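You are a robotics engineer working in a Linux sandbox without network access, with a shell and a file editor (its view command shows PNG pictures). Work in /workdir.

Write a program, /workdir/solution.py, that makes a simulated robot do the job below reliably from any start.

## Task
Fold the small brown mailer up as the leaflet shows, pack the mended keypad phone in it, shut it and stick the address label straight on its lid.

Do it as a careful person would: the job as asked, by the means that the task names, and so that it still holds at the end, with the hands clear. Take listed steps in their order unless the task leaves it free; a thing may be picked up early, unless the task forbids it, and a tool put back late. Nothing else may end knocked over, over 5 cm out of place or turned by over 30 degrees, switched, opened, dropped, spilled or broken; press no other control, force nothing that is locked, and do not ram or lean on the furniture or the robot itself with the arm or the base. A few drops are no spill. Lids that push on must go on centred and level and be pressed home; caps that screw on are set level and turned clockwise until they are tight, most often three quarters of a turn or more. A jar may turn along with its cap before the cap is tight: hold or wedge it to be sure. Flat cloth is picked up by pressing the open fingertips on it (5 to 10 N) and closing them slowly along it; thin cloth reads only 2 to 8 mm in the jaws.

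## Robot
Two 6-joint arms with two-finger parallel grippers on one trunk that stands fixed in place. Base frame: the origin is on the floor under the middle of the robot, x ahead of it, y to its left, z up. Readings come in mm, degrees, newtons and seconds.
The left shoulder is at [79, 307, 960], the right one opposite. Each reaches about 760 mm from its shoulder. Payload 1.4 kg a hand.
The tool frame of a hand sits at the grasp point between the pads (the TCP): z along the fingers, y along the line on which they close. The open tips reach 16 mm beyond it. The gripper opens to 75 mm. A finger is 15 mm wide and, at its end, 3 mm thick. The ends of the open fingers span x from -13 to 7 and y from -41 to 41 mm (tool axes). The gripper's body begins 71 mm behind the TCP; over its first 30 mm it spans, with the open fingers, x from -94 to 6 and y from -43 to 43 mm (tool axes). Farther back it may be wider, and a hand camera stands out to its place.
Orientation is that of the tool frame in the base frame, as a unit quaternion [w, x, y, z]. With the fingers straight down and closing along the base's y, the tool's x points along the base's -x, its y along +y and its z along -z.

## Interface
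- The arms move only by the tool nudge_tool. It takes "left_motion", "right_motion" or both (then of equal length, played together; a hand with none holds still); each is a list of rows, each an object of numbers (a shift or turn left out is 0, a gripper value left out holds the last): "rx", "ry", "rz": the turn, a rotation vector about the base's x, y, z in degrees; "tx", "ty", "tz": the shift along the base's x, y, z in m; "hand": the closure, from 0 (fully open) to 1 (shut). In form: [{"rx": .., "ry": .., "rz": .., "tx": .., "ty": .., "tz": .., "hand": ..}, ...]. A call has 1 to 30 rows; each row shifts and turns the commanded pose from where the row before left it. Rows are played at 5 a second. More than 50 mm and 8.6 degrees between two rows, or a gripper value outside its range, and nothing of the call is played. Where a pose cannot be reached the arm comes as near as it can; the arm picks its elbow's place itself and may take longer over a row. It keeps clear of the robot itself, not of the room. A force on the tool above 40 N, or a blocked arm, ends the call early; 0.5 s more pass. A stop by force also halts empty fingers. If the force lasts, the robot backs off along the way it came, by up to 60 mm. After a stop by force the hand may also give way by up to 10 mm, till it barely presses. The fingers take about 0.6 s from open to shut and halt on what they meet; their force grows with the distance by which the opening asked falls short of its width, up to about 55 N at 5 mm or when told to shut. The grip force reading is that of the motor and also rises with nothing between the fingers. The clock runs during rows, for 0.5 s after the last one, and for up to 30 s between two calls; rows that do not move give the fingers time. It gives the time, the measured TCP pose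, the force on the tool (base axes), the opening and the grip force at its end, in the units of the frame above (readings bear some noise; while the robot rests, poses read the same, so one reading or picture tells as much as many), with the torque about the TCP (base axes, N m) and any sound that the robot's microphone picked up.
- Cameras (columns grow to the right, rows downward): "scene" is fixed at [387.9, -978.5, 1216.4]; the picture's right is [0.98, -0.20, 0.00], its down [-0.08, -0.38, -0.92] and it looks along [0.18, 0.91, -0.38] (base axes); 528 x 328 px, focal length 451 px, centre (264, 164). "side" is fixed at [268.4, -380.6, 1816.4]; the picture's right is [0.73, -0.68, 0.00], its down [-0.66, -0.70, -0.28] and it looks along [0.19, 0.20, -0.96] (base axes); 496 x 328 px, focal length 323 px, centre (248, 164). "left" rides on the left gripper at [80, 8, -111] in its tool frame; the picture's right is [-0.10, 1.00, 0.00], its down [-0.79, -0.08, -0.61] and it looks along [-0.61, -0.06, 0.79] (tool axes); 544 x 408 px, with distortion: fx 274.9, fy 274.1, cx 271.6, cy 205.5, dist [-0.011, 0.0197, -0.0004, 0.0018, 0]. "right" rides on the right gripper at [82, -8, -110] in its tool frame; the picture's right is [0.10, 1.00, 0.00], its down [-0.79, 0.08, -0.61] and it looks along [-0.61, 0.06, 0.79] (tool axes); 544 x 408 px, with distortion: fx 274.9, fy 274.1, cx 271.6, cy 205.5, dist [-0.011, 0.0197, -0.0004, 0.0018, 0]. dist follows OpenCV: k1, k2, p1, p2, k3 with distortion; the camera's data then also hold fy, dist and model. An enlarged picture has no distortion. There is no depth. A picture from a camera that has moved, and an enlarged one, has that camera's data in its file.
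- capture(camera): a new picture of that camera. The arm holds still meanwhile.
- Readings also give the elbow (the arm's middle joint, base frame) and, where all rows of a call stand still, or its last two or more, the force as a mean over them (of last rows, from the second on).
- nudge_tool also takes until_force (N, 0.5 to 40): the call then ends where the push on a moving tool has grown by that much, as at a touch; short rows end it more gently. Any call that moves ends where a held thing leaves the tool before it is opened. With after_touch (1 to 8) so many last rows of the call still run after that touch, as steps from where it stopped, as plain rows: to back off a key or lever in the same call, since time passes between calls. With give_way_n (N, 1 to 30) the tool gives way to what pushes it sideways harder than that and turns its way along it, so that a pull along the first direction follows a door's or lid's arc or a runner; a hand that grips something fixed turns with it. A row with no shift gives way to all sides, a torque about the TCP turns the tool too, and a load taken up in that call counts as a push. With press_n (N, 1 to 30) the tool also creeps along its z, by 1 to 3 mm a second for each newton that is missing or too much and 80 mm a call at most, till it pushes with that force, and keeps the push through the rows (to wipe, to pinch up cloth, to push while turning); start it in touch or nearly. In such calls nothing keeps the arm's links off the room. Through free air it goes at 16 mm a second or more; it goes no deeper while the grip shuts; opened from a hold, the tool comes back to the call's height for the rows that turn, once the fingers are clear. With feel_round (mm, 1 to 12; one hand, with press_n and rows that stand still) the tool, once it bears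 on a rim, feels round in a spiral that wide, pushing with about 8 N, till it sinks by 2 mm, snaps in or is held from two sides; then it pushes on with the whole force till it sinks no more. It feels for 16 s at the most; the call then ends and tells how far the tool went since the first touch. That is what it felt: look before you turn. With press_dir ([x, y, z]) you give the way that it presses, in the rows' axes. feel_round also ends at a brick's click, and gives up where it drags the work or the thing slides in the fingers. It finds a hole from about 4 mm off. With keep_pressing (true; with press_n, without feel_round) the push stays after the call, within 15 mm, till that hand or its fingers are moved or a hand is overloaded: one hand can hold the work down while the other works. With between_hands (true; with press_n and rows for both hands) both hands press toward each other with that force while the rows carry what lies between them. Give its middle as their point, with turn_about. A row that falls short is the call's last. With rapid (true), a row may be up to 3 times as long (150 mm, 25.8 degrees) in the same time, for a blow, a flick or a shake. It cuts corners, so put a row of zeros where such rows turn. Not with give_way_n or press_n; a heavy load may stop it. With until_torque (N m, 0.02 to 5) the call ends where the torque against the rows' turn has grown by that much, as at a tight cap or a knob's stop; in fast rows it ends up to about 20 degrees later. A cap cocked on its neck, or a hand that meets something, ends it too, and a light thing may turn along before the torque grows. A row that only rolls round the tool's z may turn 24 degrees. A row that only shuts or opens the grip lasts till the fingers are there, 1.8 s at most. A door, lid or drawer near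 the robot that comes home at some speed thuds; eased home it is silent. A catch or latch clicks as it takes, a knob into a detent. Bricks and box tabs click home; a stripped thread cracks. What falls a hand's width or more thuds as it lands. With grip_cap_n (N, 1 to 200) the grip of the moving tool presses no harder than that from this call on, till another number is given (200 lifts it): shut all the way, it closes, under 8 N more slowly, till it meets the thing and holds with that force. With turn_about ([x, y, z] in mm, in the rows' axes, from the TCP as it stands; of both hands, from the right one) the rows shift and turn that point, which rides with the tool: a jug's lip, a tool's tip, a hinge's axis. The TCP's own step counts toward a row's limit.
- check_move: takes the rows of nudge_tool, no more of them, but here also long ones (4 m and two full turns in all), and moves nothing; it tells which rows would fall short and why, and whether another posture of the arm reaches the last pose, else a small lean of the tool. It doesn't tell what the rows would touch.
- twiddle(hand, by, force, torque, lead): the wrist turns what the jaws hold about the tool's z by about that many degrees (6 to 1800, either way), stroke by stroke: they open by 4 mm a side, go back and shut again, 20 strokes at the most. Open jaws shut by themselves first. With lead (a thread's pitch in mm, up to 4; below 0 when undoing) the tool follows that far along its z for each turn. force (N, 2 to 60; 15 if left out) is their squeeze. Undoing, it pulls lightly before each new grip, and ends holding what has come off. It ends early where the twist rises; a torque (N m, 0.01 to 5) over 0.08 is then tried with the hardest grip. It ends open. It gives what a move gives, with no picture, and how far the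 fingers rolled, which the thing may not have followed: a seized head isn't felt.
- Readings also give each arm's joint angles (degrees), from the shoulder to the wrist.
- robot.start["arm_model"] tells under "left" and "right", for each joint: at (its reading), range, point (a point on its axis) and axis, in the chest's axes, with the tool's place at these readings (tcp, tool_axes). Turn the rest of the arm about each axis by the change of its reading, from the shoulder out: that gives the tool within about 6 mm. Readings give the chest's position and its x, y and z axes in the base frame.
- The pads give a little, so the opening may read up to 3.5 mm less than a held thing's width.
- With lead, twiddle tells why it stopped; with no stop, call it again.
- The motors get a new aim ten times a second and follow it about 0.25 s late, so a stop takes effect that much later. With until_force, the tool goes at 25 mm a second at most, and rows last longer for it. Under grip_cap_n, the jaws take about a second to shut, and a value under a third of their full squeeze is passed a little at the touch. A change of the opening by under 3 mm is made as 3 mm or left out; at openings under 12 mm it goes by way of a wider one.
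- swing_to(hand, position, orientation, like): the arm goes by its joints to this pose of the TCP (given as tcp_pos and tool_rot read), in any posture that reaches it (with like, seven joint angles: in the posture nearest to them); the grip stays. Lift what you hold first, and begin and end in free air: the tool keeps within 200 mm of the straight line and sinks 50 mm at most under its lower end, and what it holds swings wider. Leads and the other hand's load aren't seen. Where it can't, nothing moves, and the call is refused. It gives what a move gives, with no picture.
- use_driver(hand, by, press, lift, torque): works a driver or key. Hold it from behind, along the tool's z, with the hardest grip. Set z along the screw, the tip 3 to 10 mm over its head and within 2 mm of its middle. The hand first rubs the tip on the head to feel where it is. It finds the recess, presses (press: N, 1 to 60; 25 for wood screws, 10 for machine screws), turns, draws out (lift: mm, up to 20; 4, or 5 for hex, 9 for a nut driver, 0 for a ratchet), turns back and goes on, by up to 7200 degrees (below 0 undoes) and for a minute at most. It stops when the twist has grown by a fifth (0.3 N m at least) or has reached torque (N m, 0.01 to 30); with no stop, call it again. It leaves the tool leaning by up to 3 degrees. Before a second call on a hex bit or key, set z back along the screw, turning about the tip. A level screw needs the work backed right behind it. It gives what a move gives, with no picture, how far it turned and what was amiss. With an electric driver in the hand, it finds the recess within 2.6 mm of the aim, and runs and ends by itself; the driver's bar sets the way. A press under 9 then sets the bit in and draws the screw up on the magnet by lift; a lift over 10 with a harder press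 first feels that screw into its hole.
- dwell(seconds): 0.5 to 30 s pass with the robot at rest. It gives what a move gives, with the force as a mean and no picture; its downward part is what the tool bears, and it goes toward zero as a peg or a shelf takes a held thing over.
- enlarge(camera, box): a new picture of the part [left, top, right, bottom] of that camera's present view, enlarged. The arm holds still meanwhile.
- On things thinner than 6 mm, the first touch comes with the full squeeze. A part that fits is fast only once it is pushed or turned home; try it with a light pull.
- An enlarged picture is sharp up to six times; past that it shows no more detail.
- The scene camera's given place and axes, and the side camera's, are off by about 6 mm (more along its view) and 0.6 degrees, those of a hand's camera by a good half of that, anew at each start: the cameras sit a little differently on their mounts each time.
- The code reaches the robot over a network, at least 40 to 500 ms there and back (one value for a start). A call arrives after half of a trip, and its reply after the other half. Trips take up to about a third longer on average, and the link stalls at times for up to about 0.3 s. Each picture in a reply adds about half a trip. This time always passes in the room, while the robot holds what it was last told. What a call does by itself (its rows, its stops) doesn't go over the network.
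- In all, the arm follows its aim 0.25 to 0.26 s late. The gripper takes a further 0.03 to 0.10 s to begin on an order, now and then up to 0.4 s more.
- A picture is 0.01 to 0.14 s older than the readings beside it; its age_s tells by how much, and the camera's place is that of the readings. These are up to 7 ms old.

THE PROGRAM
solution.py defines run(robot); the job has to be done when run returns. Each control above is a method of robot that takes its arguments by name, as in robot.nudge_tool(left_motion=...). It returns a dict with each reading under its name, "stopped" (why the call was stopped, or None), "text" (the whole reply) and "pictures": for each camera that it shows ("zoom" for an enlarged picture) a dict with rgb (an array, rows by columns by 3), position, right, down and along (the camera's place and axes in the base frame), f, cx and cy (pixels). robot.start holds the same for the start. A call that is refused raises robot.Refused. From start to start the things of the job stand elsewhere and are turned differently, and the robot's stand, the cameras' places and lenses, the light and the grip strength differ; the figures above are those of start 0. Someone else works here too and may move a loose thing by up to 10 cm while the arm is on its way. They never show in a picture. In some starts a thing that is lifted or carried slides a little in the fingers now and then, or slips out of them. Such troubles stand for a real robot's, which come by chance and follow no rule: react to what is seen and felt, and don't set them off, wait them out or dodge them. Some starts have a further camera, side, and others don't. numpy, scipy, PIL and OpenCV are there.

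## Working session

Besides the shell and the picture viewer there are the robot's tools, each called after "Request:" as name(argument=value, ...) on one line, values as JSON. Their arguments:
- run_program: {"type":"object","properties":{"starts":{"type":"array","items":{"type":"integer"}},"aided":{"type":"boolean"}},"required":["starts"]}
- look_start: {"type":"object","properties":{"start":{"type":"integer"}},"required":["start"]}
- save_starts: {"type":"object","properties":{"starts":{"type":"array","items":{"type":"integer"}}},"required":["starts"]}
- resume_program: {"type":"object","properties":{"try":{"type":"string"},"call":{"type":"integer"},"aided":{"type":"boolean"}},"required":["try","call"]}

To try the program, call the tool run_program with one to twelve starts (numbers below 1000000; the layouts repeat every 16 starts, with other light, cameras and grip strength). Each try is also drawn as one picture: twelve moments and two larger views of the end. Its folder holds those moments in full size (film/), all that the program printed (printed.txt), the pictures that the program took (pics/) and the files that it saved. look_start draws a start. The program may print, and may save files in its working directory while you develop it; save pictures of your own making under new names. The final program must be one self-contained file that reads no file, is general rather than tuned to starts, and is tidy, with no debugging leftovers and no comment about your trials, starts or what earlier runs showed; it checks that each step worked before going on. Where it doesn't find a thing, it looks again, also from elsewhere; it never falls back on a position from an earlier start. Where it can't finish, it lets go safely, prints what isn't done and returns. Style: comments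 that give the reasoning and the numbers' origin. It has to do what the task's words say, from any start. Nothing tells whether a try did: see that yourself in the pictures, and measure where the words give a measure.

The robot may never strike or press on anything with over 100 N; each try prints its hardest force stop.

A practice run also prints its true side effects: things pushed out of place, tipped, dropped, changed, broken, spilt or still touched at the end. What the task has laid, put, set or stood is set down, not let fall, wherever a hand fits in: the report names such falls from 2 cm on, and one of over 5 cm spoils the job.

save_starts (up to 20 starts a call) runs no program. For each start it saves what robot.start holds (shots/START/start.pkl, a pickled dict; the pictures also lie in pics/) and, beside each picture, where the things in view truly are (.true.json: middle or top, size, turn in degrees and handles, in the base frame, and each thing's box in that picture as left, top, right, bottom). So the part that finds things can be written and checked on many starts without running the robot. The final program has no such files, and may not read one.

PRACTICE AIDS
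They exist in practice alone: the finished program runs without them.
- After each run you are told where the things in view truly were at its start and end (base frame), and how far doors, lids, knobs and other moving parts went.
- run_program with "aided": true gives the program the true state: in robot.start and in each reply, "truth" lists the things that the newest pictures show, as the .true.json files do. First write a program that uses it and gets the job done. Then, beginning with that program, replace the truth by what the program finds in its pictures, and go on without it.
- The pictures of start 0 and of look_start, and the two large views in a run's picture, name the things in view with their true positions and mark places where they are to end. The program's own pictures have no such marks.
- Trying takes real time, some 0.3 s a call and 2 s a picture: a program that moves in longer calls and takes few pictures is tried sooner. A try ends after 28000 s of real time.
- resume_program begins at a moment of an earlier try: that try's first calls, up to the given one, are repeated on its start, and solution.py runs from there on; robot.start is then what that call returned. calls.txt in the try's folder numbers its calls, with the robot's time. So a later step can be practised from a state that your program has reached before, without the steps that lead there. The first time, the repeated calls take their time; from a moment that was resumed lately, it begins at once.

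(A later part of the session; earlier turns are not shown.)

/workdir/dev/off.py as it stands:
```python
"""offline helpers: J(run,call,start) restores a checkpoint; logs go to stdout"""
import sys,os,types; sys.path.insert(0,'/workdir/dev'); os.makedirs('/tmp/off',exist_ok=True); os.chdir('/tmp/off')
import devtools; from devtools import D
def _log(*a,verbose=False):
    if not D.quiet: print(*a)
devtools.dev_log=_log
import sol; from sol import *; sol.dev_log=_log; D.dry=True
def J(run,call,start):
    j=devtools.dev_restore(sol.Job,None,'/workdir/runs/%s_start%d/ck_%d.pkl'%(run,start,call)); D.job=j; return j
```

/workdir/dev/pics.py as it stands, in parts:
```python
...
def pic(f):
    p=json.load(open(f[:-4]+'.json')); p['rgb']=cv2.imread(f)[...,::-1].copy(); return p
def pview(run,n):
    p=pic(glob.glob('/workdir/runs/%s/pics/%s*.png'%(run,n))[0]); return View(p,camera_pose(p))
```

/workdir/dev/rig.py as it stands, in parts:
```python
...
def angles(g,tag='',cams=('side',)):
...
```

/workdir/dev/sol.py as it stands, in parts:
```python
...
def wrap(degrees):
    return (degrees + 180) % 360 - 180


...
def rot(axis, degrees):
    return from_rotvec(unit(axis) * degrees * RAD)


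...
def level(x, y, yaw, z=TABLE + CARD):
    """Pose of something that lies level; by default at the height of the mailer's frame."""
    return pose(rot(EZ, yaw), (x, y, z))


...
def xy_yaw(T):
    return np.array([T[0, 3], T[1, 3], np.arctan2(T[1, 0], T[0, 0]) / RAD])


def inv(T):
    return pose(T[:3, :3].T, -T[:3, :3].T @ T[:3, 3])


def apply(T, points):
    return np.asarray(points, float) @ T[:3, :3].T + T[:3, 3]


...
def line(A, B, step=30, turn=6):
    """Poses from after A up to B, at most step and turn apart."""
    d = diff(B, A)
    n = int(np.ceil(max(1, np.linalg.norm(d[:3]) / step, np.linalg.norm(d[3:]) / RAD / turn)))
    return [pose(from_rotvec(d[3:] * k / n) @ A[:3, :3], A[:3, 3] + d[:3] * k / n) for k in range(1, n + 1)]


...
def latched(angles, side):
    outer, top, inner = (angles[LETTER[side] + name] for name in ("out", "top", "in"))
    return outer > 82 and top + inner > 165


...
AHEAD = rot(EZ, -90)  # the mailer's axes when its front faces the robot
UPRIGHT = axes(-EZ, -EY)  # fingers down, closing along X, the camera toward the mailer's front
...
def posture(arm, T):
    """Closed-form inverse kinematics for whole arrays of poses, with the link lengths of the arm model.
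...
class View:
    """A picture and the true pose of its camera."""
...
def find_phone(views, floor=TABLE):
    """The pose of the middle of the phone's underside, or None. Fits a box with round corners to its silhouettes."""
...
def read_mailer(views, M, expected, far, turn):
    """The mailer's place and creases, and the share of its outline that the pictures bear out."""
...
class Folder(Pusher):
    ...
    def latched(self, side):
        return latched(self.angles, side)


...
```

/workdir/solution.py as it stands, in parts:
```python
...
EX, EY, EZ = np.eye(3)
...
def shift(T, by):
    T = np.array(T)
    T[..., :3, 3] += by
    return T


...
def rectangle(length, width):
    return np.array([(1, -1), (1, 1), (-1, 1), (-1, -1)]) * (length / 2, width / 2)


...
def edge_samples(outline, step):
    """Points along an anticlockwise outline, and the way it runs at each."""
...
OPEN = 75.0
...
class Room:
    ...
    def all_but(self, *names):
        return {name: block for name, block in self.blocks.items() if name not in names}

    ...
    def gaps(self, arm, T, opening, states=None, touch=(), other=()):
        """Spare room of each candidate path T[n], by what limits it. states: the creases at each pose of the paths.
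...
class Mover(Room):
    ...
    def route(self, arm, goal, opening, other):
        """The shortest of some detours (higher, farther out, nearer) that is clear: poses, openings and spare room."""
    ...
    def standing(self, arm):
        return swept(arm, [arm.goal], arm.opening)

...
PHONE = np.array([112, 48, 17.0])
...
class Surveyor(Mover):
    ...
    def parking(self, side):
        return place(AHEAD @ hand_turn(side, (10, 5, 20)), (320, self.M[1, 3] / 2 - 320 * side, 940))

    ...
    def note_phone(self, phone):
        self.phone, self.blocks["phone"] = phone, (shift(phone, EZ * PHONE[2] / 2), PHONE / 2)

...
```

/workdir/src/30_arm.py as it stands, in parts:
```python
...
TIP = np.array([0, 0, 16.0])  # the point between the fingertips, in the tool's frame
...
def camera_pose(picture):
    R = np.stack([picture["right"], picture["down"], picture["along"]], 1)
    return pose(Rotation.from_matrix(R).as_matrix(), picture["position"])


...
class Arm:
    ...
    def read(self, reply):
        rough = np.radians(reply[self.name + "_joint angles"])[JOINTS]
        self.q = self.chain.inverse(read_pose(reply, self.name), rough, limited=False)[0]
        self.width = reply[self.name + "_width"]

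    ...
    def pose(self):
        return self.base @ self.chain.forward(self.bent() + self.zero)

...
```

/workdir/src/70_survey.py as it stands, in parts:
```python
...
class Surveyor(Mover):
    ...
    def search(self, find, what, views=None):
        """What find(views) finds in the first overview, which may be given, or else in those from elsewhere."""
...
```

View /workdir/view/a.png

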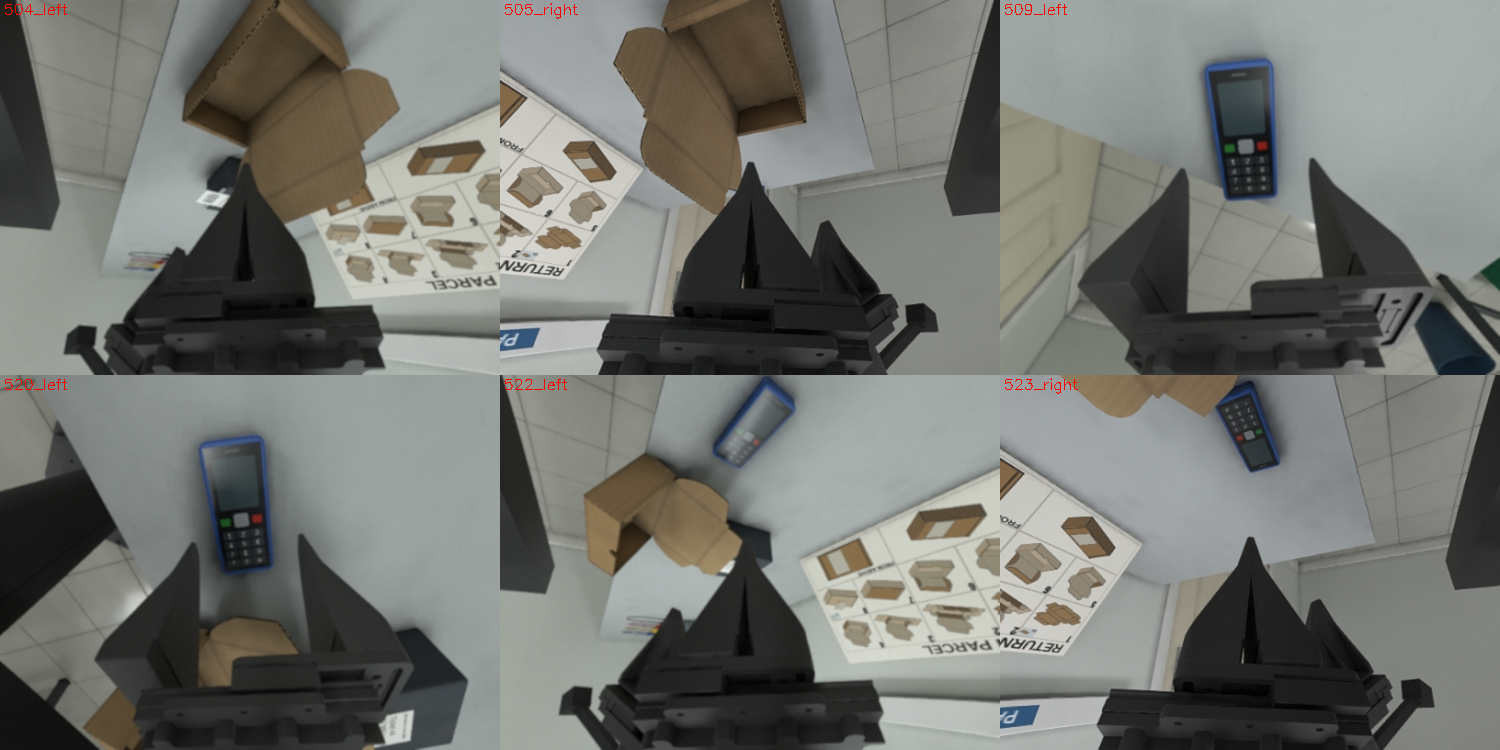

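```bash
cd /workdir && grep -n "    def route" solution.py; sed -n '560,772p' solution.py | cut -c1-175
```

```text
738:    def route(self, arm, goal, opening, other):
                  pitch - lift - bend - 13.76 * RAD, np.arccos(np.clip(-s * (z * np.cross(EZ, outward)).sum(-1), -1, 1)),
                  np.arctan2((x * np.cross(-s * z, across)).sum(-1), (x * across).sum(-1))], -1)
    margin = np.minimum(q - arm.chain.limits[:, 0], arm.chain.limits[:, 1] - q).min(-1) / RAD
    margin = np.minimum(margin, (upper + fore - np.hypot(r, h)) / 2)
    elbow = outward * (20 + upper * np.sin(lift))[..., None] + EZ * upper * np.cos(lift)[..., None]
    points = [wrist - across * 45, wrist - across * 70] + [knuckle + (elbow - knuckle) * t for t in np.linspace(0, 1, 6)]
    return margin, np.stack(points + [elbow * t for t in (0.75, 0.5, 0.25, 0)], -2) + shoulder


def hand_spheres():
    """The shut hand as spheres: centre, radius, the finger it moves with (-1, 0, 1), and the gap it should keep."""
    spheres = []
    for finger in (-1, 1):
        for z in (13, 5, -5, -17, -30, -44, -60):  # a finger thickens toward its root, and its -x side slopes out
            r = 1.5 + (16 - z) * 0.1
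            back = -5 if z > 10 else -13 - max(0, 4 - z) * 1.05
            spheres += [(x, finger * r, z, r + 1, finger, 3 * (z < -10))
                        for x in np.linspace(6 - r, back + r, int(max(2, (6 - back) / max(2 * r, 8) + 1)))]
    spheres += [(x, y, -85, 15, 0, 6) for x in (-80, -56, -32, -8) for y in (-30, -10, 10, 30)]  # rail
    spheres += [(-44, 0, z, 31, 0, 10) for z in (-110, -135, -160, -185)]  # motor
    spheres += [(x, 0, -113, 7, 0, 12) for x in (0, 20, 40, 60)] + [(88, 0, -120, 22, 0, 8)]  # camera on its stalk
    return np.array(spheres)


HAND = hand_spheres()
RADIUS = np.r_[HAND[:, 3], 33, 33, 42, [40] * 9]  # the hand's spheres, then those of the arm
KEEP = np.r_[HAND[:, 5], [12] * 12]  # 0 marks the fingertips
FINGER = np.r_[HAND[:, 4] != 0, [False] * 12]


def body(arm, T, opening):
    """The centres of the arm's spheres at the poses T, and the margin to its joint limits."""
    margin, links = posture(arm, T)
    local = HAND[:, :3] + np.asarray(opening, float)[..., None, None] / 2 * HAND[:, 4:5] * EY
    return np.concatenate([local @ np.swapaxes(T[..., :3, :3], -1, -2) + T[..., None, :3, 3], links], -2), margin


def shunned(radius):
    """How far a sphere has to stay from the other arm: the robot refuses to come closer, above all at its wrists."""
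    return radius + np.where(radius > 32, 15, 8)


def apart(a, b):
    """The room left between two arms, whose spheres are at a and b at the same moments."""
    return (np.linalg.norm(a[:, :, None] - b[:, None], axis=-1) - shunned(RADIUS) - shunned(RADIUS)[:, None]).min()


def swept(arm, T, opening):
    """The space that an arm takes up over the poses T: a search tree for each size of sphere."""
    centres = body(arm, np.asarray(T), opening)[0].reshape(-1, len(RADIUS), 3)
    sizes = (0, 5, 10, 15, 22, 33, 42)
    return [(cKDTree(centres[:, (RADIUS > low) & (RADIUS <= high)].reshape(-1, 3)), shunned(high))
            for low, high in zip(sizes, sizes[1:])]


def block_gap(points, block):
    T, half = block
    return np.linalg.norm(np.maximum(np.abs(apply(inv(T), points)) - half, 0), axis=-1)


class Room:
    """What is known of the things on the bench, and the search for hand poses that keep clear of them."""

    def __init__(self):
        self.M = None  # the mailer's pose
        self.angles = dict.fromkeys(CREASES, 0.0)
        self.cramp = 0.0  # the mm of room that the plans made so far lack
        self.blocks = {"trunk": (pose(None, (0, 0, 426)), np.array([TRUNK, 900, 426]))}  # pose and half sizes

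    def state(self, **changes):
        return {**self.angles, **changes}

    def all_but(self, *names):
        return {name: block for name, block in self.blocks.items() if name not in names}

    def spot(self, name, x, y, off, changes):
        """The point `off` mm off the outer face of a panel, at (x, y) of the flat blank, in the mailer's frame."""
        return apply(frames(self.state(**changes))[name], (x, y, -CARD - off))

    def card_gaps(self, points, angles):
        """The distances from points to each panel that does not lie on the bench."""
        for name, F in frames(angles).items():
            if F[2, 2] < 0.999 or abs(F[2, 3]) > CARD:
                p = apply(inv(self.M @ F), points)
                yield name, np.hypot(np.maximum(PANELS[name].outline.distance(p), 0),
                                     np.maximum(np.abs(p[..., 2] + CARD / 2) - CARD / 2, 0))

    def gaps(self, arm, T, opening, states=None, touch=(), other=()):
        """Spare room of each candidate path T[n], by what limits it. states: the creases at each pose of the paths.

        The fingers may meet the panels in `touch`; `other` is the space swept by the other arm.
        """
        centres, margin = body(arm, T, opening)
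        need = RADIUS + KEEP
        gaps = {"reach": (margin - 6).min(-1) * 1.5, "bench": (centres[..., 2] - TABLE - need)[..., KEEP > 0].min((1, 2))}
        if arm.cargo is not None:
            points = arm.cargo @ np.swapaxes(T[..., :3, :3], -1, -2) + T[..., None, :3, 3]
            gaps["cargo"] = np.min([gap for _, gap in self.card_gaps(points, self.angles)]
                                   + [block_gap(points, block) for block in self.blocks.values()], 0).min((1, 2)) - 10
        camera = centres[..., len(HAND) - 1:len(HAND), :]  # the one part of the hand that can meet its own upper arm
        gaps["own arm"] = np.linalg.norm(camera - centres[..., -5:, :], axis=-1).min((1, 2)) - 100
        for name, block in self.blocks.items():
            gaps[name] = (block_gap(centres, block) - need - 10).min((1, 2))
        states = [] if self.M is None else states or [self.angles]
        for k, angles in enumerate(states):
            points = centres[:, k:k + 1] if len(states) == centres.shape[1] else centres
            for name, gap in self.card_gaps(points, angles):
                gap = gap - need
                gap = np.where(KEEP == 0, 99, gap + 12 * FINGER) if name in touch else gap + 8 * (KEEP == 0)
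                gaps[name] = np.minimum(gaps.get(name, 99), gap.min((1, 2)))
        for tree, radius in other:
            gap = (tree.query(centres, distance_upper_bound=130)[0] - radius - shunned(RADIUS)).min((1, 2))
            gaps["other arm"] = np.minimum(gaps.get("other arm", 99), gap)
        return gaps

    def spare(self, *arguments, **options):
        return np.min(list(self.gaps(*arguments, **options).values()), 0)

    def best(self, arm, make, like, span, opening, states=None, touch=(), other=(), pull=6):
        """Searches like +- span for the numbers whose path make(x), in the mailer's frame, has the most room.

        10 mm to spare are enough; beyond that, numbers near `like` win. Gives the path and the numbers.
        """
        like, span, rng = np.array(like, float), np.array(span, float), np.random.default_rng(0)
        tries = np.vstack([0 * like, rng.uniform(-1, 1, (160, len(like))) * (span > 0)])
        for generation in range(5):
            if generation == 0 and self.spare(arm, self.M @ make(like[None]), opening, states, touch, other)[0] >= 10:
                kept = tries[:1]
                break
            spare = self.spare(arm, self.M @ make(like + tries * span), opening, states, touch, other)
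            kept = tries[np.argsort(pull * np.sqrt((tries ** 2).mean(1)) - np.minimum(spare, 10))[:10]]
            noise = rng.normal(0, 0.25 * 0.7 ** generation, (80, len(like)))
            tries = np.vstack([kept, np.clip(np.repeat(kept, 8, 0) + noise, -1, 1) * (span > 0)])
        x = like + kept[0] * span
        path = make(x[None])
        gaps = {name: gap[0] for name, gap in self.gaps(arm, self.M @ path, opening, states, touch, other).items()}
        self.cramp += max(0, -min(gaps.values()))
        if min(gaps.values()) < -15 or gaps["reach"] < -6:
            raise Failed(f"no room for the {arm.name} hand ({min(gaps, key=gaps.get)})")
        return path[0], x


# ---------------------------------------------------------------------------------------------------- moving
class Mover(Room):
    """Moves of the hands that all steps share."""

    def __init__(self, robot):
        super().__init__()
        self.rig = Rig(robot)
        self.arms = self.rig.arms

    def tip(self, arm, point=TIP):
        """Where a point of the tool is, in the mailer's frame."""
        return apply(inv(self.M) @ arm.pose(), point)

    def together(self, moves, **options):
        """moves: arm -> (poses, opening, force). Opening and force are one value or a list; None keeps the opening."""
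        full = {}
        for arm, (path, opening, force) in moves.items():
            loads = [f if len(f) == 9 else load(f) for f in np.atleast_2d(np.zeros(3) if force is None else force)]
            full[arm] = (path, np.atleast_1d(arm.opening if opening is None else opening), loads)
        self.rig.play(full, **options)

    def go(self, arm, path, opening=None, force=None, **options):
        self.together({arm: (path, opening, force)}, **options)

    def stay(self, arm, rows, opening=None, force=None, **options):
        self.go(arm, [arm.goal] * rows, opening, force, **options)

    def via(self, arm, keys, step=8, turn=5, opening=None, force=None, **options):
        """Straight from one key pose to the next."""
        path, openings = [arm.goal], [arm.opening]
        for T, width in zip(keys, np.broadcast_to(arm.opening if opening is None else opening, len(keys))):
            part = line(path[-1], T, step, turn)
            path += part
            openings += list(np.linspace(openings[-1], width, len(part) + 1)[1:])
        self.go(arm, path[1:], openings[1:], force, **options)

    def route(self, arm, goal, opening, other):
        """The shortest of some detours (higher, farther out, nearer) that is clear: poses, openings and spare room."""
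        def numbers(T):
            back, lean, spin = Rotation.from_matrix(AHEAD.T @ T[:3, :3] @ UPRIGHT.T).as_euler("XYZ", degrees=True)
            return np.r_[apply(T, TIP), lean * arm.side, back, wrap(spin * arm.side - 30) + 30]  # as the wrist turns

        def poses(x):
            return place(AHEAD @ hand_turn(arm.side, x[..., 3:]), x[..., :3])

        start, end, routes = numbers(arm.goal), numbers(goal), []
        for height in (0, 815, 850, 900, 960):
            a, b = (np.r_[x[:2], max(x[2], height), x[3:]] for x in (start, end))
            routes += [(start, a, a + (b - a) * np.repeat([0.5, turn], 3) - (near, arm.side * out, 0, 0, 0, 0), b, end)
                       for turn in (0.5, 0, 1) for out in (0, 80, 160) for near in (0, 80, 150)]
        routes = np.array(routes)
        widths = np.array([arm.opening, arm.opening, (arm.opening + opening) / 2, opening, opening])
        t = np.linspace(0, 1, 7)[1:, None]
        samples = poses((routes[:, :-1, None] * (1 - t) + routes[:, 1:, None] * t).reshape(len(routes), -1, 6))
        sampled_widths = np.interp(np.arange(1, 25) / 6, range(5), widths)
        spare = self.spare(arm, samples[:1], sampled_widths, other=other)
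        if spare[0] < 8:
            spare = self.spare(arm, samples, sampled_widths, other=other)
        lengths = np.linalg.norm(np.diff(routes[:len(spare)], axis=1), axis=-1).sum(1)
        k = np.argmax(np.minimum(spare, 8) - lengths / 100)
        path, openings = [], []
        for i, (a, b) in enumerate(zip(routes[k], routes[k][1:])):
            n = int(np.ceil(max(np.linalg.norm((b - a)[:3]) / 40, np.abs(b - a)[3:].sum() / 9)))
            pause = 2 * (n > 0 and i < 3 and k > 0 and spare[k] < 8)  # the lagging arm would cut a tight corner
            path += padded(poses(np.linspace(a, b, n + 1)[1:]), n + pause) if n else []
            openings += padded(np.linspace(widths[i], widths[i + 1], n + 1)[1:], n + pause)
        return path or [goal], openings[:-1] + [opening], spare[k]

    def standing(self, arm):
        return swept(arm, [arm.goal], arm.opening)
```

```bash
cd /workdir && sed -n '1945,1962p;2385,2396p' solution.py | cut -c1-175; cat dev/pics.py | head -30; ls dev; ls runs/093_start6415/film
```

```text
class Packer(Folder):
    """The steps from the open box on."""

    def phone_hand(self):
        return self.arms[-1 if self.phone[1, 3] > -60 else 1]

    def carry_phone(self, target, most_roll=0, high=30, aside=(0, 0, 0)):
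        """Takes the phone by its long sides and sets it down; rolled a little, the hand keeps off the upright lid."""
        arm, blocks, self.blocks = self.phone_hand(), self.blocks, self.all_but("phone")

        def ends(x):  # x: the hand's lean along the phone, the roll at the end, and which way round it takes the phone
            grip = place(hand_turn(arm.side, vector(x[..., 0], 0, 90)), (0, 0, 3))
            roll = place(turned("XZ", x[..., 1], 0), vector(0, 0, PHONE[1] / 2 * sin(np.abs(x[..., 1]))), np.zeros(3))
            way_round = place(turned("XZ", 0, 180 * (x[..., 2] > 0)), (0, 0, 0), np.zeros(3))
            return self.phone @ way_round @ grip, target @ roll @ grip

        def make(x):
            if best[0] <= 2 or len(tried) >= (14 if best[0] < 25 else 60):
                break
            if all(np.linalg.norm((p - q) * (1, 0.7, 2)) > 38 for q in tried):
                tried.append(p)
                best = min(best, (awkward(p, ["phone"]), p), key=lambda pair: pair[0])
        return best[1]

    def phone_place(self, way):
        """Where to put the phone: clear of the mailer's way and of the hands' work, and handy to pack. None if it is."""
        def rim(places):
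            return spread_out(edge_samples(rectangle(*PHONE[:2]), 16)[0], places, TABLE + 8)

"""views from the pictures that a try saved (poses as the motors read them)"""
exec(open('/workdir/dev/off.py').read())
import json,glob
def pic(f):
    p=json.load(open(f[:-4]+'.json')); p['rgb']=cv2.imread(f)[...,::-1].copy(); return p
def pview(run,n):
    p=pic(glob.glob('/workdir/runs/%s/pics/%s*.png'%(run,n))[0]); return View(p,camera_pose(p))
__pycache__
base.py
blank.py
card.py
data.py
devtools.py
ex.py
fake.py
geo.py
job.py
looks.py
off.py
old_solution.py
pics.py
plan.py
probe_fit.py
rig.py
sol.py
steps.py
trk.py
trk_eval.py
trk_show.py
00_0s.png
01_40s.png
02_83s.png
03_132s.png
04_187s.png
05_273s.png
06_423s.png
07_589s.png
08_773s.png
09_911s.png
10_1069s.png
11_1192s.png
```

```bash
cd /workdir && cat dev/off.py | head -40; ls runs | grep -E "start(15|1615|31|47)$" | tail; ls runs/090_start*/ | head -20; sed -n 1,200p dev/devtools.py | grep -n "def \|class " ; grep -n "class Arm" -A75 solution.py | cut -c1-160
```

```text
"""offline helpers: J(run,call,start) restores a checkpoint; logs go to stdout"""
import sys,os,types; sys.path.insert(0,'/workdir/dev'); os.makedirs('/tmp/off',exist_ok=True); os.chdir('/tmp/off')
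import devtools; from devtools import D
def _log(*a,verbose=False):
    if not D.quiet: print(*a)
devtools.dev_log=_log
import sol; from sol import *; sol.dev_log=_log; D.dry=True
def J(run,call,start):
    j=devtools.dev_restore(sol.Job,None,'/workdir/runs/%s_start%d/ck_%d.pkl'%(run,start,call)); D.job=j; return j
069_start15
077_start31
084_start1615
085_start47
dry_start15
runs/090_start3209/:
calls.txt
ck_106.pkl
ck_119.pkl
ck_132.pkl
ck_145.pkl
ck_166.pkl
ck_181.pkl
ck_194.pkl
ck_212.pkl
ck_231.pkl
ck_250.pkl
ck_272.pkl
ck_283.pkl
ck_301.pkl
ck_312.pkl
ck_330.pkl
ck_341.pkl
ck_358.pkl
ck_375.pkl
3:class D: ck=0; calls=0; truth={}; t=0; t0=time.time(); c0=time.process_time(); dumps=[]; mod=None; dry=False; verbose=False; plans=[]; quiet=False
4:class StopRun(Exception): pass
5:def dev_log(*a,verbose=False):
12:def short(n):
16:def dev_call(rig,name,r):
23:def true_state(age=4):
30:def clock(): return '#%d t%.0f wall%.0f cpu%.0f'%(D.calls,D.t,time.time()-D.t0,time.process_time()-D.c0)
31:def dev_truth(job,tag):
35:def plain(x):
39:def dev_dump(tag,*a):
42:def dev_plan(job,arm,x,gaps):
45:def dev_route(job,arm,T,w,other,spare):
48:def dev_checkpoint(job,tag=''):
53:def dev_restore(cls,robot,path):
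61:def dumps(path):
68:def _level(x,y,yaw):
70:def dev_gauge(job):
73:def zoom_box(job,name,half,z=40):
76:def fixed_cams(job):
78:def state_text(A): return ' '.join('%s=%d'%(k,round(v)) for k,v in sorted(A.items()) if abs(v)>=2.5)
79:def dev_peek(job,tag):
83:def dev_look(job,views,r):
95:def dev_run(Job,robot,ck=None,first=None):
105:def again(n,*a,most=2):
108:def dev_label(job,tag):
113:def sabotage(n,*a):
119:def sab2(n,*a):
130:def sab3(n,*a):
141:def sab4(n,*a):
146:        def to_do(self):
342:class Arm:
343-    """One soft arm: where its tool truly is, and what to command so that it gets somewhere and pushes there.
344-
345-    A joint stops short of its command by its friction, and gives way to a load like a spring. Both are added to
346-    the commands beforehand, which makes the arm exact in free air and lets it press with a chosen force.
347-    """
348-
349-    def __init__(self, side, start):
350-        self.side, self.name = side, HANDS[side]
351-        self.chain = Chain(start["arm_model"][self.name], np.round(start["chest position"], -1))
352-        self.read(start)
353-        self.command_q = self.q.copy()
354-        self.nominal_mount = inv(read_pose(start, self.name)) @ camera_pose(start["pictures"][self.name])
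355-        self.offset, self.friction = np.zeros(6), FRICTION.copy()
356-        self.doubt = np.tile(np.diag([0.15, 0.3]) ** 2 * RAD ** 2, (6, 1, 1))  # of offset and friction
357-        self.opening, self.load, self.travelled = OPEN, np.zeros(9), np.zeros(6)
358-        self.cargo = None  # points of a thing that it carries, in the tool's frame
359-        self.calibrate(UNCALIBRATED)
360-        self.restart(start)
361-
362-    def calibrate(self, x):
363-        """x: six joint zeros, shift and turn of the camera's mount, shift and turn of the shoulder."""
364-        shoulder = pose(None, self.chain.points[0])
365-        self.zero = x[:6] * RAD
366-        self.mount = self.nominal_mount @ pose(from_rotvec(x[9:12] * RAD), x[6:9])
367-        self.base = shoulder @ pose(from_rotvec(x[15:18] * RAD), x[12:15]) @ inv(shoulder)
368-        self.goal, self.goal_q = self.pose(), self.q.copy()
369-
370-    def read(self, reply):
371-        rough = np.radians(reply[self.name + "_joint angles"])[JOINTS]
372-        self.q = self.chain.inverse(read_pose(reply, self.name), rough, limited=False)[0]
373-        self.width = reply[self.name + "_width"]
374-
375-    def restart(self, reply):
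376-        """After a stop, the robot takes the place it has reached for its command, though not exactly."""
377-        self.command, self.command_q = read_pose(reply, self.name), self.q.copy()
378-        self.goal, self.goal_q = self.pose(), self.q.copy()
379-        self.heading, self.adrift = np.zeros(6), True
380-
381-    def gravity(self, q):
382-        T, points, directions = self.chain.links(q)
383-        centres = np.array([points[1:3].mean(0), points[2:4].mean(0), points[4], points[5], apply(T, (-45, 0, -110))])
384-        borne = MASSES * (np.arange(1, 6) >= np.arange(6)[:, None])
385-        lever = ((centres - points[:, None]) * borne[..., None]).sum(1) / 1000
386-        return -9.81 * (directions[:, 0] * lever[:, 1] - directions[:, 1] * lever[:, 0])
387-
388-    def friction_at(self, q):
389-        """The shoulder's friction grows with the weight it bears."""
390-        return self.friction + np.eye(6)[1] * 0.13 * RAD * (abs(self.gravity(q)[1]) - 7)
391-
392-    def bent(self):
393-        """The joint angles with the give and slack that the readings miss."""
394-        lag, friction = self.command_q - self.q, self.friction_at(self.q)
395-        torque = SERVO * (lag - self.offset - np.clip(lag - self.offset, -friction, friction))
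396-        return self.q + GIVE * (self.gravity(self.q) - torque) + SLACK * np.clip(lag / FRICTION, -1, 1)
397-
398-    def pose(self):
399-        return self.base @ self.chain.forward(self.bent() + self.zero)
400-
401-    def compliance(self, point):
402-        """How far a point of the tool gives way, in mm per N."""
403-        T, J = self.chain.jacobian(self.q)
404-        moves = J[:3] + np.cross(J[3:].T, T[:3, :3] @ point).T
405-        return moves @ np.diag(1 / SERVO + GIVE) @ moves.T / 1000
406-
407-    def plan(self, path, loads):
408-        """The poses to command for a path of true poses. A load is force, point of the tool, and torque (N mm)."""
409-        q, resting, heading, travelled, commands = self.goal_q, self.q, self.heading, np.zeros(6), []
410-        for T, load in zip(path, loads):
411-            q, short = self.chain.inverse(inv(self.base) @ T, q + self.zero + GIVE * self.gravity(q))
412-            if short > (15 if T is path[-1] else 60):  # on the way, it may come as near as it can
413-                raise Failed(f"the {self.name} arm does not reach")
414-            q = q - self.zero - GIVE * self.gravity(q)
415-            step = q - resting
416-            moving = np.abs(step) > 0.12 * RAD
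417-            travelled = np.where(moving & (np.sign(step) != heading), 0, travelled) + np.abs(step) * moving
```

```bash
cd /workdir && grep -n ">> pack" -B3 -A3 runs/085_start47/log.txt | cut -c1-220; cat > /tmp/w/t3.py <<'E'
exec(open('/workdir/dev/pics.py').read())
import re
txt=open('/workdir/runs/085_start47/log.txt').read()
cks=sorted(int(re.search(r'ck_(\d+)',f).group(1)) for f in glob.glob('/workdir/runs/085_start47/ck_*.pkl'))
for c in cks:
    j=J('085',c,47)
    if j.latched(1) and j.latched(-1): break
print('ck',c,xy_yaw(j.M).round(),xy_yaw(j.phone).round(),j.near,j.left,{k:round(v) for k,v in j.angles.items()})
RUN='093_start6415'
def tool(n):
    f=glob.glob('/workdir/runs/%s/pics/%d_*.png'%(RUN,n))[0]; p=pic(f); name='left' if 'left' in f else 'right'
    arm=[a for a in j.arms.values() if a.name==name][0]
    T=camera_pose(p)@inv(arm.nominal_mount); return arm,T,p
def numbers(arm,T):
    back, lean, spin = Rotation.from_matrix(AHEAD.T @ T[:3, :3] @ UPRIGHT.T).as_euler("XYZ", degrees=True)
    return np.r_[apply(T, TIP), lean * arm.side, back, wrap(spin * arm.side - 30) + 30]
if __name__=='__main__':
  for n in (504,505,509,520):
    arm,T,p=tool(n); print(n,numbers(arm,T).round(),posture(arm,T)[0].round())
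  V=[pview(RUN,504),pview(RUN,505)]
  r=read_mailer(V,level(390,20,-98),j.angles,50,24); print(xy_yaw(r.M).round(),r.share,{k:round(v) for k,v in r.angles.items()})
  print('phone',xy_yaw(find_phone([pview(RUN,509)])).round(),xy_yaw(find_phone([pview(RUN,520)])).round())
E
python3 /tmp/w/t3.py
```

```text
ck 286 [380.  35. -94.] [363. 354.  -1.] 278.0 396.0 {'front': 34, 'back': -2, 'lid': 7, 'tuck': 2, 'Rfear': -3, 'Rbear': -2, 'Rout': 10, 'Rtop': 75, 'Rin': 22, 'Rwing': -1, 'Lfear': -3, 'Lbear': -1, 'Lout': -4, 'Ltop': 3, 'Lin': 24, 'Lwing': -8}
504 [332.  90. 953.  20.  15.  55.] 40.0
505 [334. -56. 969.  23.  16.  53.] 40.0
509 [ 592.  337.  805.    6.    2. -117.] 7.0
520 [390.  16. 820.  -8.   7. 103.] 25.0
[ 420.  -18. -101.] 0.26791277258566976 {'front': 34, 'back': 117, 'lid': -22, 'tuck': 1, 'Rfear': 88, 'Rbear': 88, 'Rout': 90, 'Rtop': 80, 'Rin': 99, 'Rwing': 81, 'Lfear': 14, 'Lbear': -1, 'Lout': 43, 'Ltop': 52, 'Lin': 26, 'Lwing': -8}
phone [593. 341. -63.] [388.  15.  79.]
```

```bash
cd /workdir && cat > /tmp/w/t4.py <<'E'
src=open('/tmp/w/t3.py').read().split("if __name__")[0]; exec(src)
A=dict(front=90,back=90,lid=0,tuck=0,Rfear=90,Rbear=90,Rout=90,Rtop=80,Rin=99,Rwing=0,Lfear=90,Lbear=90,Lout=90,Ltop=80,Lin=99,Lwing=0)
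V=[pview(RUN,504),pview(RUN,505)]
r=read_mailer(V,level(392,18,-100),A,50,24); print(xy_yaw(r.M).round(),r.share,{k:round(v) for k,v in r.angles.items()})
j.M,j.angles=r.M,r.angles
j.note_phone(find_phone([pview(RUN,509)]))
L=j.arms[-1]; R=j.arms[1]; R.goal=j.parking(1); R.opening=0
_,T509,_=tool(509); _,T520,_=tool(520)
def show(path,w):
    for T,o in zip(path,w):
        g={k:v[0] for k,v in j.gaps(L,T[None,None],[o],other=j.standing(R)).items()}; ks=sorted(g,key=g.get)[:3]
        print(numbers(L,T).round(),' '.join('%s %.0f'%(k,g[k]) for k in ks))
L.goal=j.parking(-1); L.opening=0
p,w,s=j.route(L,T509,OPEN,j.standing(R)); print('to phone',s,len(p))
j.blocks=j.all_but('phone')
take=shift(T509,-70*EZ); put=shift(T520,-70*EZ)
L.goal=shift(take,75*EZ); L.opening=46
L.cargo=apply(inv(take)@j.phone,edge_samples(rectangle(*PHONE[:2]),20)[0])
p,w,s=j.route(L,shift(put,75*EZ-30*j.M[:3,1]),46,j.standing(R)); print('carry',s,len(p)); show(p,w)
E
python3 /tmp/w/t4.py; grep -n "    def play" -A62 solution.py | cut -c1-165; sed -n 418,432p solution.py
```

```text
ck 286 [380.  35. -94.] [363. 354.  -1.] 278.0 396.0 {'front': 34, 'back': -2, 'lid': 7, 'tuck': 2, 'Rfear': -3, 'Rbear': -2, 'Rout': 10, 'Rtop': 75, 'Rin': 22, 'Rwing': -1, 'Lfear': -3, 'Lbear': -1, 'Lout': -4, 'Ltop': 3, 'Lin': 24, 'Lwing': -8}
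[398.  15. -99.] 0.8992974238875878 {'front': 88, 'back': 89, 'lid': -1, 'tuck': 0, 'Rfear': 88, 'Rbear': 88, 'Rout': 90, 'Rtop': 80, 'Rin': 99, 'Rwing': -2, 'Lfear': 88, 'Lbear': 88, 'Lout': 90, 'Ltop': 80, 'Lin': 99, 'Lwing': -1}
to phone 0.8685585118882102 18
carry 0.13804597094875248 36
[ 585.  331.  810.    5.    2. -109.] reach 3 tuck 45 trunk 46
[ 578.  325.  810.    4.    2. -101.] reach 5 tuck 44 trunk 46
[570. 319. 810.   4.   2. -93.] reach 7 tuck 44 trunk 46
[563. 313. 811.   3.   3. -84.] reach 9 tuck 44 trunk 46
[556. 308. 811.   3.   3. -76.] reach 11 tuck 44 trunk 46
[549. 302. 811.   2.   3. -68.] reach 14 tuck 44 trunk 46
[541. 296. 812.   2.   3. -60.] reach 16 tuck 44 trunk 46
[534. 290. 812.   1.   3. -52.] reach 19 tuck 44 trunk 46
[527. 284. 812.   1.   4. -44.] reach 22 tuck 44 trunk 46
[520. 278. 812.   0.   4. -36.] reach 25 tuck 43 trunk 46
[512. 272. 813.  -0.   4. -28.] reach 28 tuck 42 trunk 46
[505. 267. 813.  -1.   4. -19.] reach 32 tuck 41 trunk 46
[498. 261. 813.  -1.   5. -11.] reach 36 tuck 40 trunk 46
[491. 255. 814.  -2.   5.  -3.] tuck 38 reach 39 lid 45
[483. 249. 814.  -2.   5.   5.] tuck 37 reach 41 back 45
[476. 243. 814.  -3.   5.  13.] tuck 35 reach 42 back 45
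[469. 237. 814.  -3.   5.  21.] tuck 34 reach 44 back 45
[462. 231. 815.  -4.   6.  29.] tuck 34 Lwing 36 lid 45
[454. 226. 815.  -4.   6.  38.] Lwing 18 tuck 34 cargo 41
[447. 220. 815.  -5.   6.  46.] Lwing 8 lid 29 tuck 31
[440. 214. 815.  -5.   6.  54.] Lwing 15 lid 21 tuck 22
[433. 208. 816.  -6.   6.  62.] Lwing 19 lid 22 tuck 23
[425. 202. 816.  -6.   7.  70.] Lwing 8 lid 20 tuck 20
[418. 196. 816.  -7.   7.  78.] Lwing 9 tuck 13 lid 13
[411. 190. 817.  -7.   7.  86.] tuck 16 Lin 17 Lout 17
[404. 185. 817.  -8.   7.  95.] Lin 15 Lout 16 Lfear 18
[396. 179. 817.  -8.   7. 103.] Lin 15 Lout 16 Lfear 17
[396. 179. 817.  -8.   7. 103.] Lin 15 Lout 16 Lfear 17
[396. 179. 817.  -8.   7. 103.] Lin 15 Lout 16 Lfear 17
[389. 147. 819.  -8.   7. 103.] front 17 cargo 18 Lfear 23
[382. 116. 820.  -8.   7. 103.] front 17 cargo 20 tuck 30
[375.  84. 822.  -8.   7. 103.] front 17 cargo 22 tuck 34
[368.  52. 823.  -8.   7. 103.] front 17 cargo 23 Rout 24
[361.  21. 825.  -8.   7. 103.] front 17 Rout 17 Rfear 17
[361.  21. 825.  -8.   7. 103.] front 17 Rout 17 Rfear 17
[361.  21. 825.  -8.   7. 103.] front 17 Rout 17 Rfear 17
463:    def play(self, moves, rest=1, free=False, cap=None, resumes=4):
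464-        """moves: arm -> (true poses, openings, loads), one row each; shorter lists hold their last value."""
465-        n = max(len(path) for path, _, _ in moves.values())
466-        moves = {arm: [padded(values, n) for values in move] for arm, move in moves.items()}
467-        plans = {arm: arm.plan(path, loads) for arm, (path, _, loads) in moves.items()}
468-        rows, source = {arm: [] for arm in moves}, []
469-        for k in range(n):
470-            steps = {arm: diff(plan[k], plan[k - 1] if k else arm.command) for arm, (plan, _) in plans.items()}
471-            parts = int(np.ceil(max(max(1, np.linalg.norm(d[:3]) / 49, np.linalg.norm(d[3:]) / RAD / 8.5)
472-                                    for d in steps.values())))  # a row may have 50 mm and 8.6 degrees
473-            source += [k] * parts
474-            for arm, d in steps.items():
475-                row = np.r_[d[:3] / parts / 1000, d[3:] / RAD / parts, np.clip(1 - moves[arm][1][k] / OPEN, 0, 1)]
476-                rows[arm] += [dict(zip(("tx", "ty", "tz", "rx", "ry", "rz", "hand"), row.tolist()))] * parts
477-        source += [n - 1] * rest
478-        for arm, (plan, state) in plans.items():
479-            vars(arm).update(state, command=plan[-1], opening=moves[arm][1][-1])
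480-            rows[arm] += [{"hand": rows[arm][-1]["hand"]}] * rest
481-        options, heard = {} if cap is None else {"grip_cap_n": cap}, ""
482-        for first in range(0, len(source), 30):
483-            reply = self.call("nudge_tool", **{a.name + "_motion": rows[a][first:first + 30] for a in moves}, **options)
484-            stopped, heard = reply["stopped"], heard + reply["text"]
485-            if stopped:
486-                # A stop lets go of both arms' commands, also of an arm that only stood and pressed.
487-                for arm in self.arms.values():
488-                    if arm not in moves and arm.load[:3].any():
489-                        moves[arm] = [[arm.goal] * n, [arm.opening] * n, [arm.load] * n]
490-                    arm.restart(reply)
491-                # Card that slips off a finger counts as a thing lost, but is no reason to stop folding.
492-                if "left the tool" in stopped and resumes:
493-                    row = [int(word) for word in stopped.split() if word.isdigit()][:1] or [1]
494-                    k = source[min(first + row[0], len(source)) - 1]
495-                    left = {arm: [values[k:] for values in move] for arm, move in moves.items()}
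496-                    return self.play(left, rest, False, cap, resumes - 1)
497-                raise Stopped(stopped)
498-        for arm in moves:
499-            arm.adrift |= f"{arm.name} hand out of reach" in heard
500-            if free and arm.adrift and not arm.load[:3].any():
501-                self.anchor(arm)
502-            elif free:
503-                arm.learn()
504-
505-    def anchor(self, arm):
506-        """Rows are relative, so after a stop the robot's command is not exactly known. A swing sets it anew."""
507-        arm.command_q = arm.command_q - arm.offset
508-        arm.command = arm.chain.forward(arm.command_q)
509-        x, y, z, w = Rotation.from_matrix(arm.command[:3, :3]).as_quat().tolist()
510-        try:
511-            self.call("swing_to", hand=arm.name, position=arm.command[:3, 3].tolist(), orientation=[w, x, y, z],
512-                      like=np.insert(np.degrees(arm.command_q), 2, 0).tolist())
513-        except self.robot.Refused:
514-            arm.restart(self.call("dwell", seconds=0.5))
515-            return
516-        arm.offset, arm.adrift = np.zeros(6), False
517-        arm.doubt[:, 0], arm.doubt[:, :, 0], arm.doubt[:, 0, 0] = 0, 0, (0.15 * RAD) ** 2
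518-
519-    def dwell(self, seconds):
520-        self.call("dwell", seconds=seconds)
521-
522-
523-# ---------------------------------------------------------------------------------------------------- clearance
524-AHEAD = rot(EZ, -90)  # the mailer's axes when its front faces the robot
525-UPRIGHT = axes(-EZ, -EY)  # fingers down, closing along X, the camera toward the mailer's front
            heading, resting = np.where(moving, np.sign(step), heading), np.where(moving, q, resting)
            wrench = np.r_[load[:3], np.cross(T[:3, :3] @ load[3:6], load[:3]) + load[6:]]
            spring = self.chain.jacobian(q)[1].T @ wrench / 1000 * (1 / SERVO + GIVE)
            commands.append(q + self.offset + heading * (0.9 * self.friction_at(q) - SLACK) + spring)
        state = dict(goal=path[-1], goal_q=q, heading=heading, travelled=travelled, load=loads[-1], command_q=commands[-1])
        return [self.chain.forward(c) for c in commands], state

    def learn(self):
        """After a move through free air, a Kalman filter per joint updates its offset and its friction."""
        lag = self.command_q - self.q - self.offset - self.heading * self.friction_at(self.q)
        self.doubt += np.diag([0.05, 0.03]) ** 2 * RAD ** 2
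        for i in np.flatnonzero(self.travelled > 0.8 * RAD):
            seen = np.array([1, self.heading[i]])
            gain = self.doubt[i] @ seen / (seen @ self.doubt[i] @ seen + (0.2 * RAD) ** 2)
            self.offset[i] += gain[0] * np.clip(lag[i], -RAD, RAD)
```

```bash
cd /workdir && cat > /tmp/w/t5.py <<'E'
exec(open('/tmp/w/t4.py').read().split("L.goal=j.parking(-1)")[0])
import time
M0=j.M.copy(); P0=j.phone.copy(); rng=np.random.default_rng(1); j.blocks=j.all_but('phone')
def dense(path,w):
    P=[L.goal]
    for T in path: P+=line(P[-1],T,8,2)
    g=j.gaps(L,np.array(P)[None],46,other=j.standing(R)); g.pop('reach'); k=min(g,key=lambda k:g[k][0]); return '%s %.0f'%(k,g[k][0])
out=[];t=time.process_time()
for i in range(24):
    dM=level(*rng.normal(0,[5,5,2]),0); dP=pose(rot(EZ,rng.normal(0,2)),np.r_[rng.normal(0,6,2),0])
    j.M=M0@dM
    take=P0@dP@inv(P0)@shift(T509,-70*EZ); put=j.M@inv(M0)@shift(T520,-70*EZ+(8,0,0))
    L.goal=shift(take,75*EZ); L.opening=46; L.cargo=apply(inv(take)@P0@dP,edge_samples(rectangle(*PHONE[:2]),20)[0])
    p,w,s=j.route(L,shift(put,75*EZ-30*j.M[:3,1]),46,j.standing(R)); out.append('%.0f/%d: %s'%(s,len(p),dense(p,w)))
print(' | '.join(out)); print('cpu',(time.process_time()-t)/24)
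E
python3 /tmp/w/t5.py | tail -2; python3 - <<'E'
import cv2,glob,numpy as np
fs=sorted(glob.glob('/workdir/runs/093_start6402/film/*.png')); print([f.split('/')[-1] for f in fs])
ims=[cv2.resize(cv2.imread(f),(400,248)) for f in fs]
cv2.imwrite('/workdir/view/a.png',np.vstack([np.hstack(ims[i:i+4]) for i in (0,4,8)]))
E
ls runs/093_start6402/pics | grep png | sed 's/.png//; s/_left/l/; s/_right/r/' | sed -n '28,125p' | tr '\n' ' '
```

```text
ck 286 [380.  35. -94.] [363. 354.  -1.] 278.0 396.0 {'front': 34, 'back': -2, 'lid': 7, 'tuck': 2, 'Rfear': -3, 'Rbear': -2, 'Rout': 10, 'Rtop': 75, 'Rin': 22, 'Rwing': -1, 'Lfear': -3, 'Lbear': -1, 'Lout': -4, 'Ltop': 3, 'Lin': 24, 'Lwing': -8}
[398.  15. -99.] 0.8992974238875878 {'front': 88, 'back': 89, 'lid': -1, 'tuck': 0, 'Rfear': 88, 'Rbear': 88, 'Rout': 90, 'Rtop': 80, 'Rin': 99, 'Rwing': -2, 'Lfear': 88, 'Lbear': 88, 'Lout': 90, 'Ltop': 80, 'Lin': 99, 'Lwing': -1}
['00_0s.png', '01_41s.png', '02_97s.png', '03_150s.png', '04_212s.png', '05_336s.png', '06_475s.png', '07_756s.png', '08_887s.png', '09_1038s.png', '10_1278s.png', '11_1472s.png']
059r 063l 075l 079l 080r 096l 098r 114l 115r 131l 132r 136l 146l 148l 149r 162l 163r 176l 177r 189l 190r 203l 204r 216l 217r 229l 230r 248l 249r 263l 264r 283l 284r 288l 297l 299l 300r 314l 315r 334l 335r 358l 359r 361l 362r 364l 365r 367l 368r 371l 372r 374l 375r 377l 378r 394l 395r 404l 405r 421l 422r 438l 439r 455l 456r 479l 480r 535l 536r 559l 560r 603l 604r 607l 608r 610l 611r 613l 614r 616l 617r 619l 620r 622l 623r 625l 626r 630l 631r 633l 634r 636l 637r 639l 640r 642l 643r 645l Traceback (most recent call last):
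  File "/tmp/w/t5.py", line 14, in <module>
    p,w,s=j.route(L,shift(put,75*EZ-30*j.M[:3,1]),46,j.standing(R)); out.append('%.0f/%d: %s'%(s,len(p),dense(p,w)))
          ~~~~~~~^^^^^^^^^^^^^^^^^^^^^^^^^^^^^^^^^^^^^^^^^^^^^^^^^^
  File "/workdir/dev/sol.py", line 774, in route
    dev_route(self, arm, samples[k:k + 1], sampled_widths, other, spare[k])  #DEV
    ~~~~~~~~~^^^^^^^^^^^^^^^^^^^^^^^^^^^^^^^^^^^^^^^^^^^^^^^^^^^^^^^^^^^^^^
  File "/workdir/dev/devtools.py", line 47, in dev_route
    g=job.gaps(arm,T,w,other=other); k=min(g,key=lambda k:g[k][0]); dev_log('  route',arm.name,k,int(g[k][0]),sys._getframe(3).f_code.co_name,verbose=spare>-10)
                                                                                                              ~~~~~~~~~~~~~^^^
ValueError: call stack is not deep enough
```

View /workdir/view/a.png

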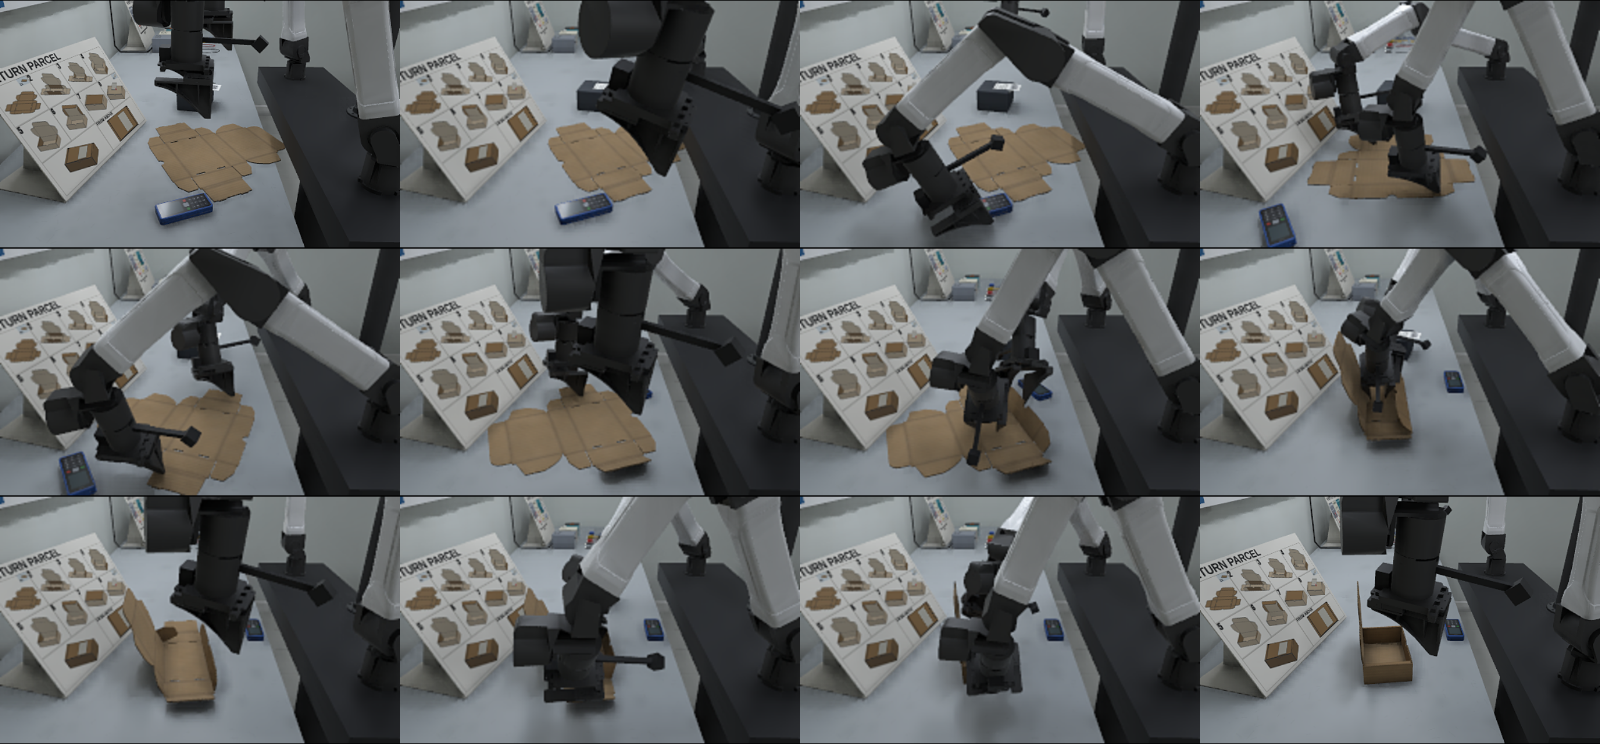

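```bash
cd /workdir && sed -i 's/^import time/import time; sol.dev_route=lambda *a:None/' /tmp/w/t5.py && python3 /tmp/w/t5.py | tail -2; cat > /tmp/w/t6.py <<'E'
exec(open('/workdir/dev/pics.py').read())
RUN='093_start6402'
for f in sorted(glob.glob('/workdir/runs/%s/pics/*.png'%RUN)):
    n=f.split('/')[-1][:-4]
    if int(n[:3])>=136 and int(n[:3])<=626:
        p=pic(f); s=find_phone([View(p,camera_pose(p))])
        if s is not None: print(n[:5],xy_yaw(s).round().astype(int),end='; ')
E
python3 /tmp/w/t6.py
```

```text
-5/36: Lwing 3 | -2/36: Lwing 4 | 2/35: Lwing 6 | -6/35: Lwing 1 | -2/35: Lwing 0 | -0/37: Lwing 5 | 5/36: Lwing 4 | 2/36: Lwing 4 | 0/36: Lwing 5 | 3/36: Lwing 4 | 0/35: Lwing 9 | 0/35: Lwing 10 | 5/35: Lwing 6 | 7/36: Lwing 6 | -2/36: Lwing 8 | 7/35: Lwing 6 | -2/36: Lwing 10 | 7/36: Lwing 5 | -3/36: Lwing 9 | -1/36: Lwing 9 | 2/36: Lwing 9 | -3/35: Lwing 7 | 3/35: Lwing 7 | 3/37: Lwing 7
cpu 0.503667573625
136_l [596 294 -57]; 146_l [274 -50 -57]; 148_l [281 -50 -55]; 162_l [279 -52 -55]; 176_l [279 -50 -56]; 189_l [279 -52 -55]; 203_l [279 -52 -56]; 216_l [279 -51 -56]; 229_l [279 -51 -55]; 248_l [279 -49 -55]; 263_l [279 -47 -55]; 283_l [278 -46 -54]; 288_l [276 -47 -58]; 297_l [242 -48 -87]; 299_l [246 -53 -87]; 314_l [244 -56 -88]; 334_l [244 -52 -87]; 358_l [ 219 -100  -87]; 374_l [222 -85 -87]; 375_r [218 -88 -86]; 394_l [222 -99 -87]; 404_l [ 222 -100  -87]; 421_l [223 -98 -87]; 438_l [220 -99 -87]; 455_l [220 -99 -87]; 479_l [220 -98 -87]; 535_l [221 -99 -87]; 559_l [222 -98 -87]; 603_l [220 -98 -87]; 607_l [ 221 -100  -87]; 622_l [222 -85 -88]; 623_r [218 -88 -86]; 
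```

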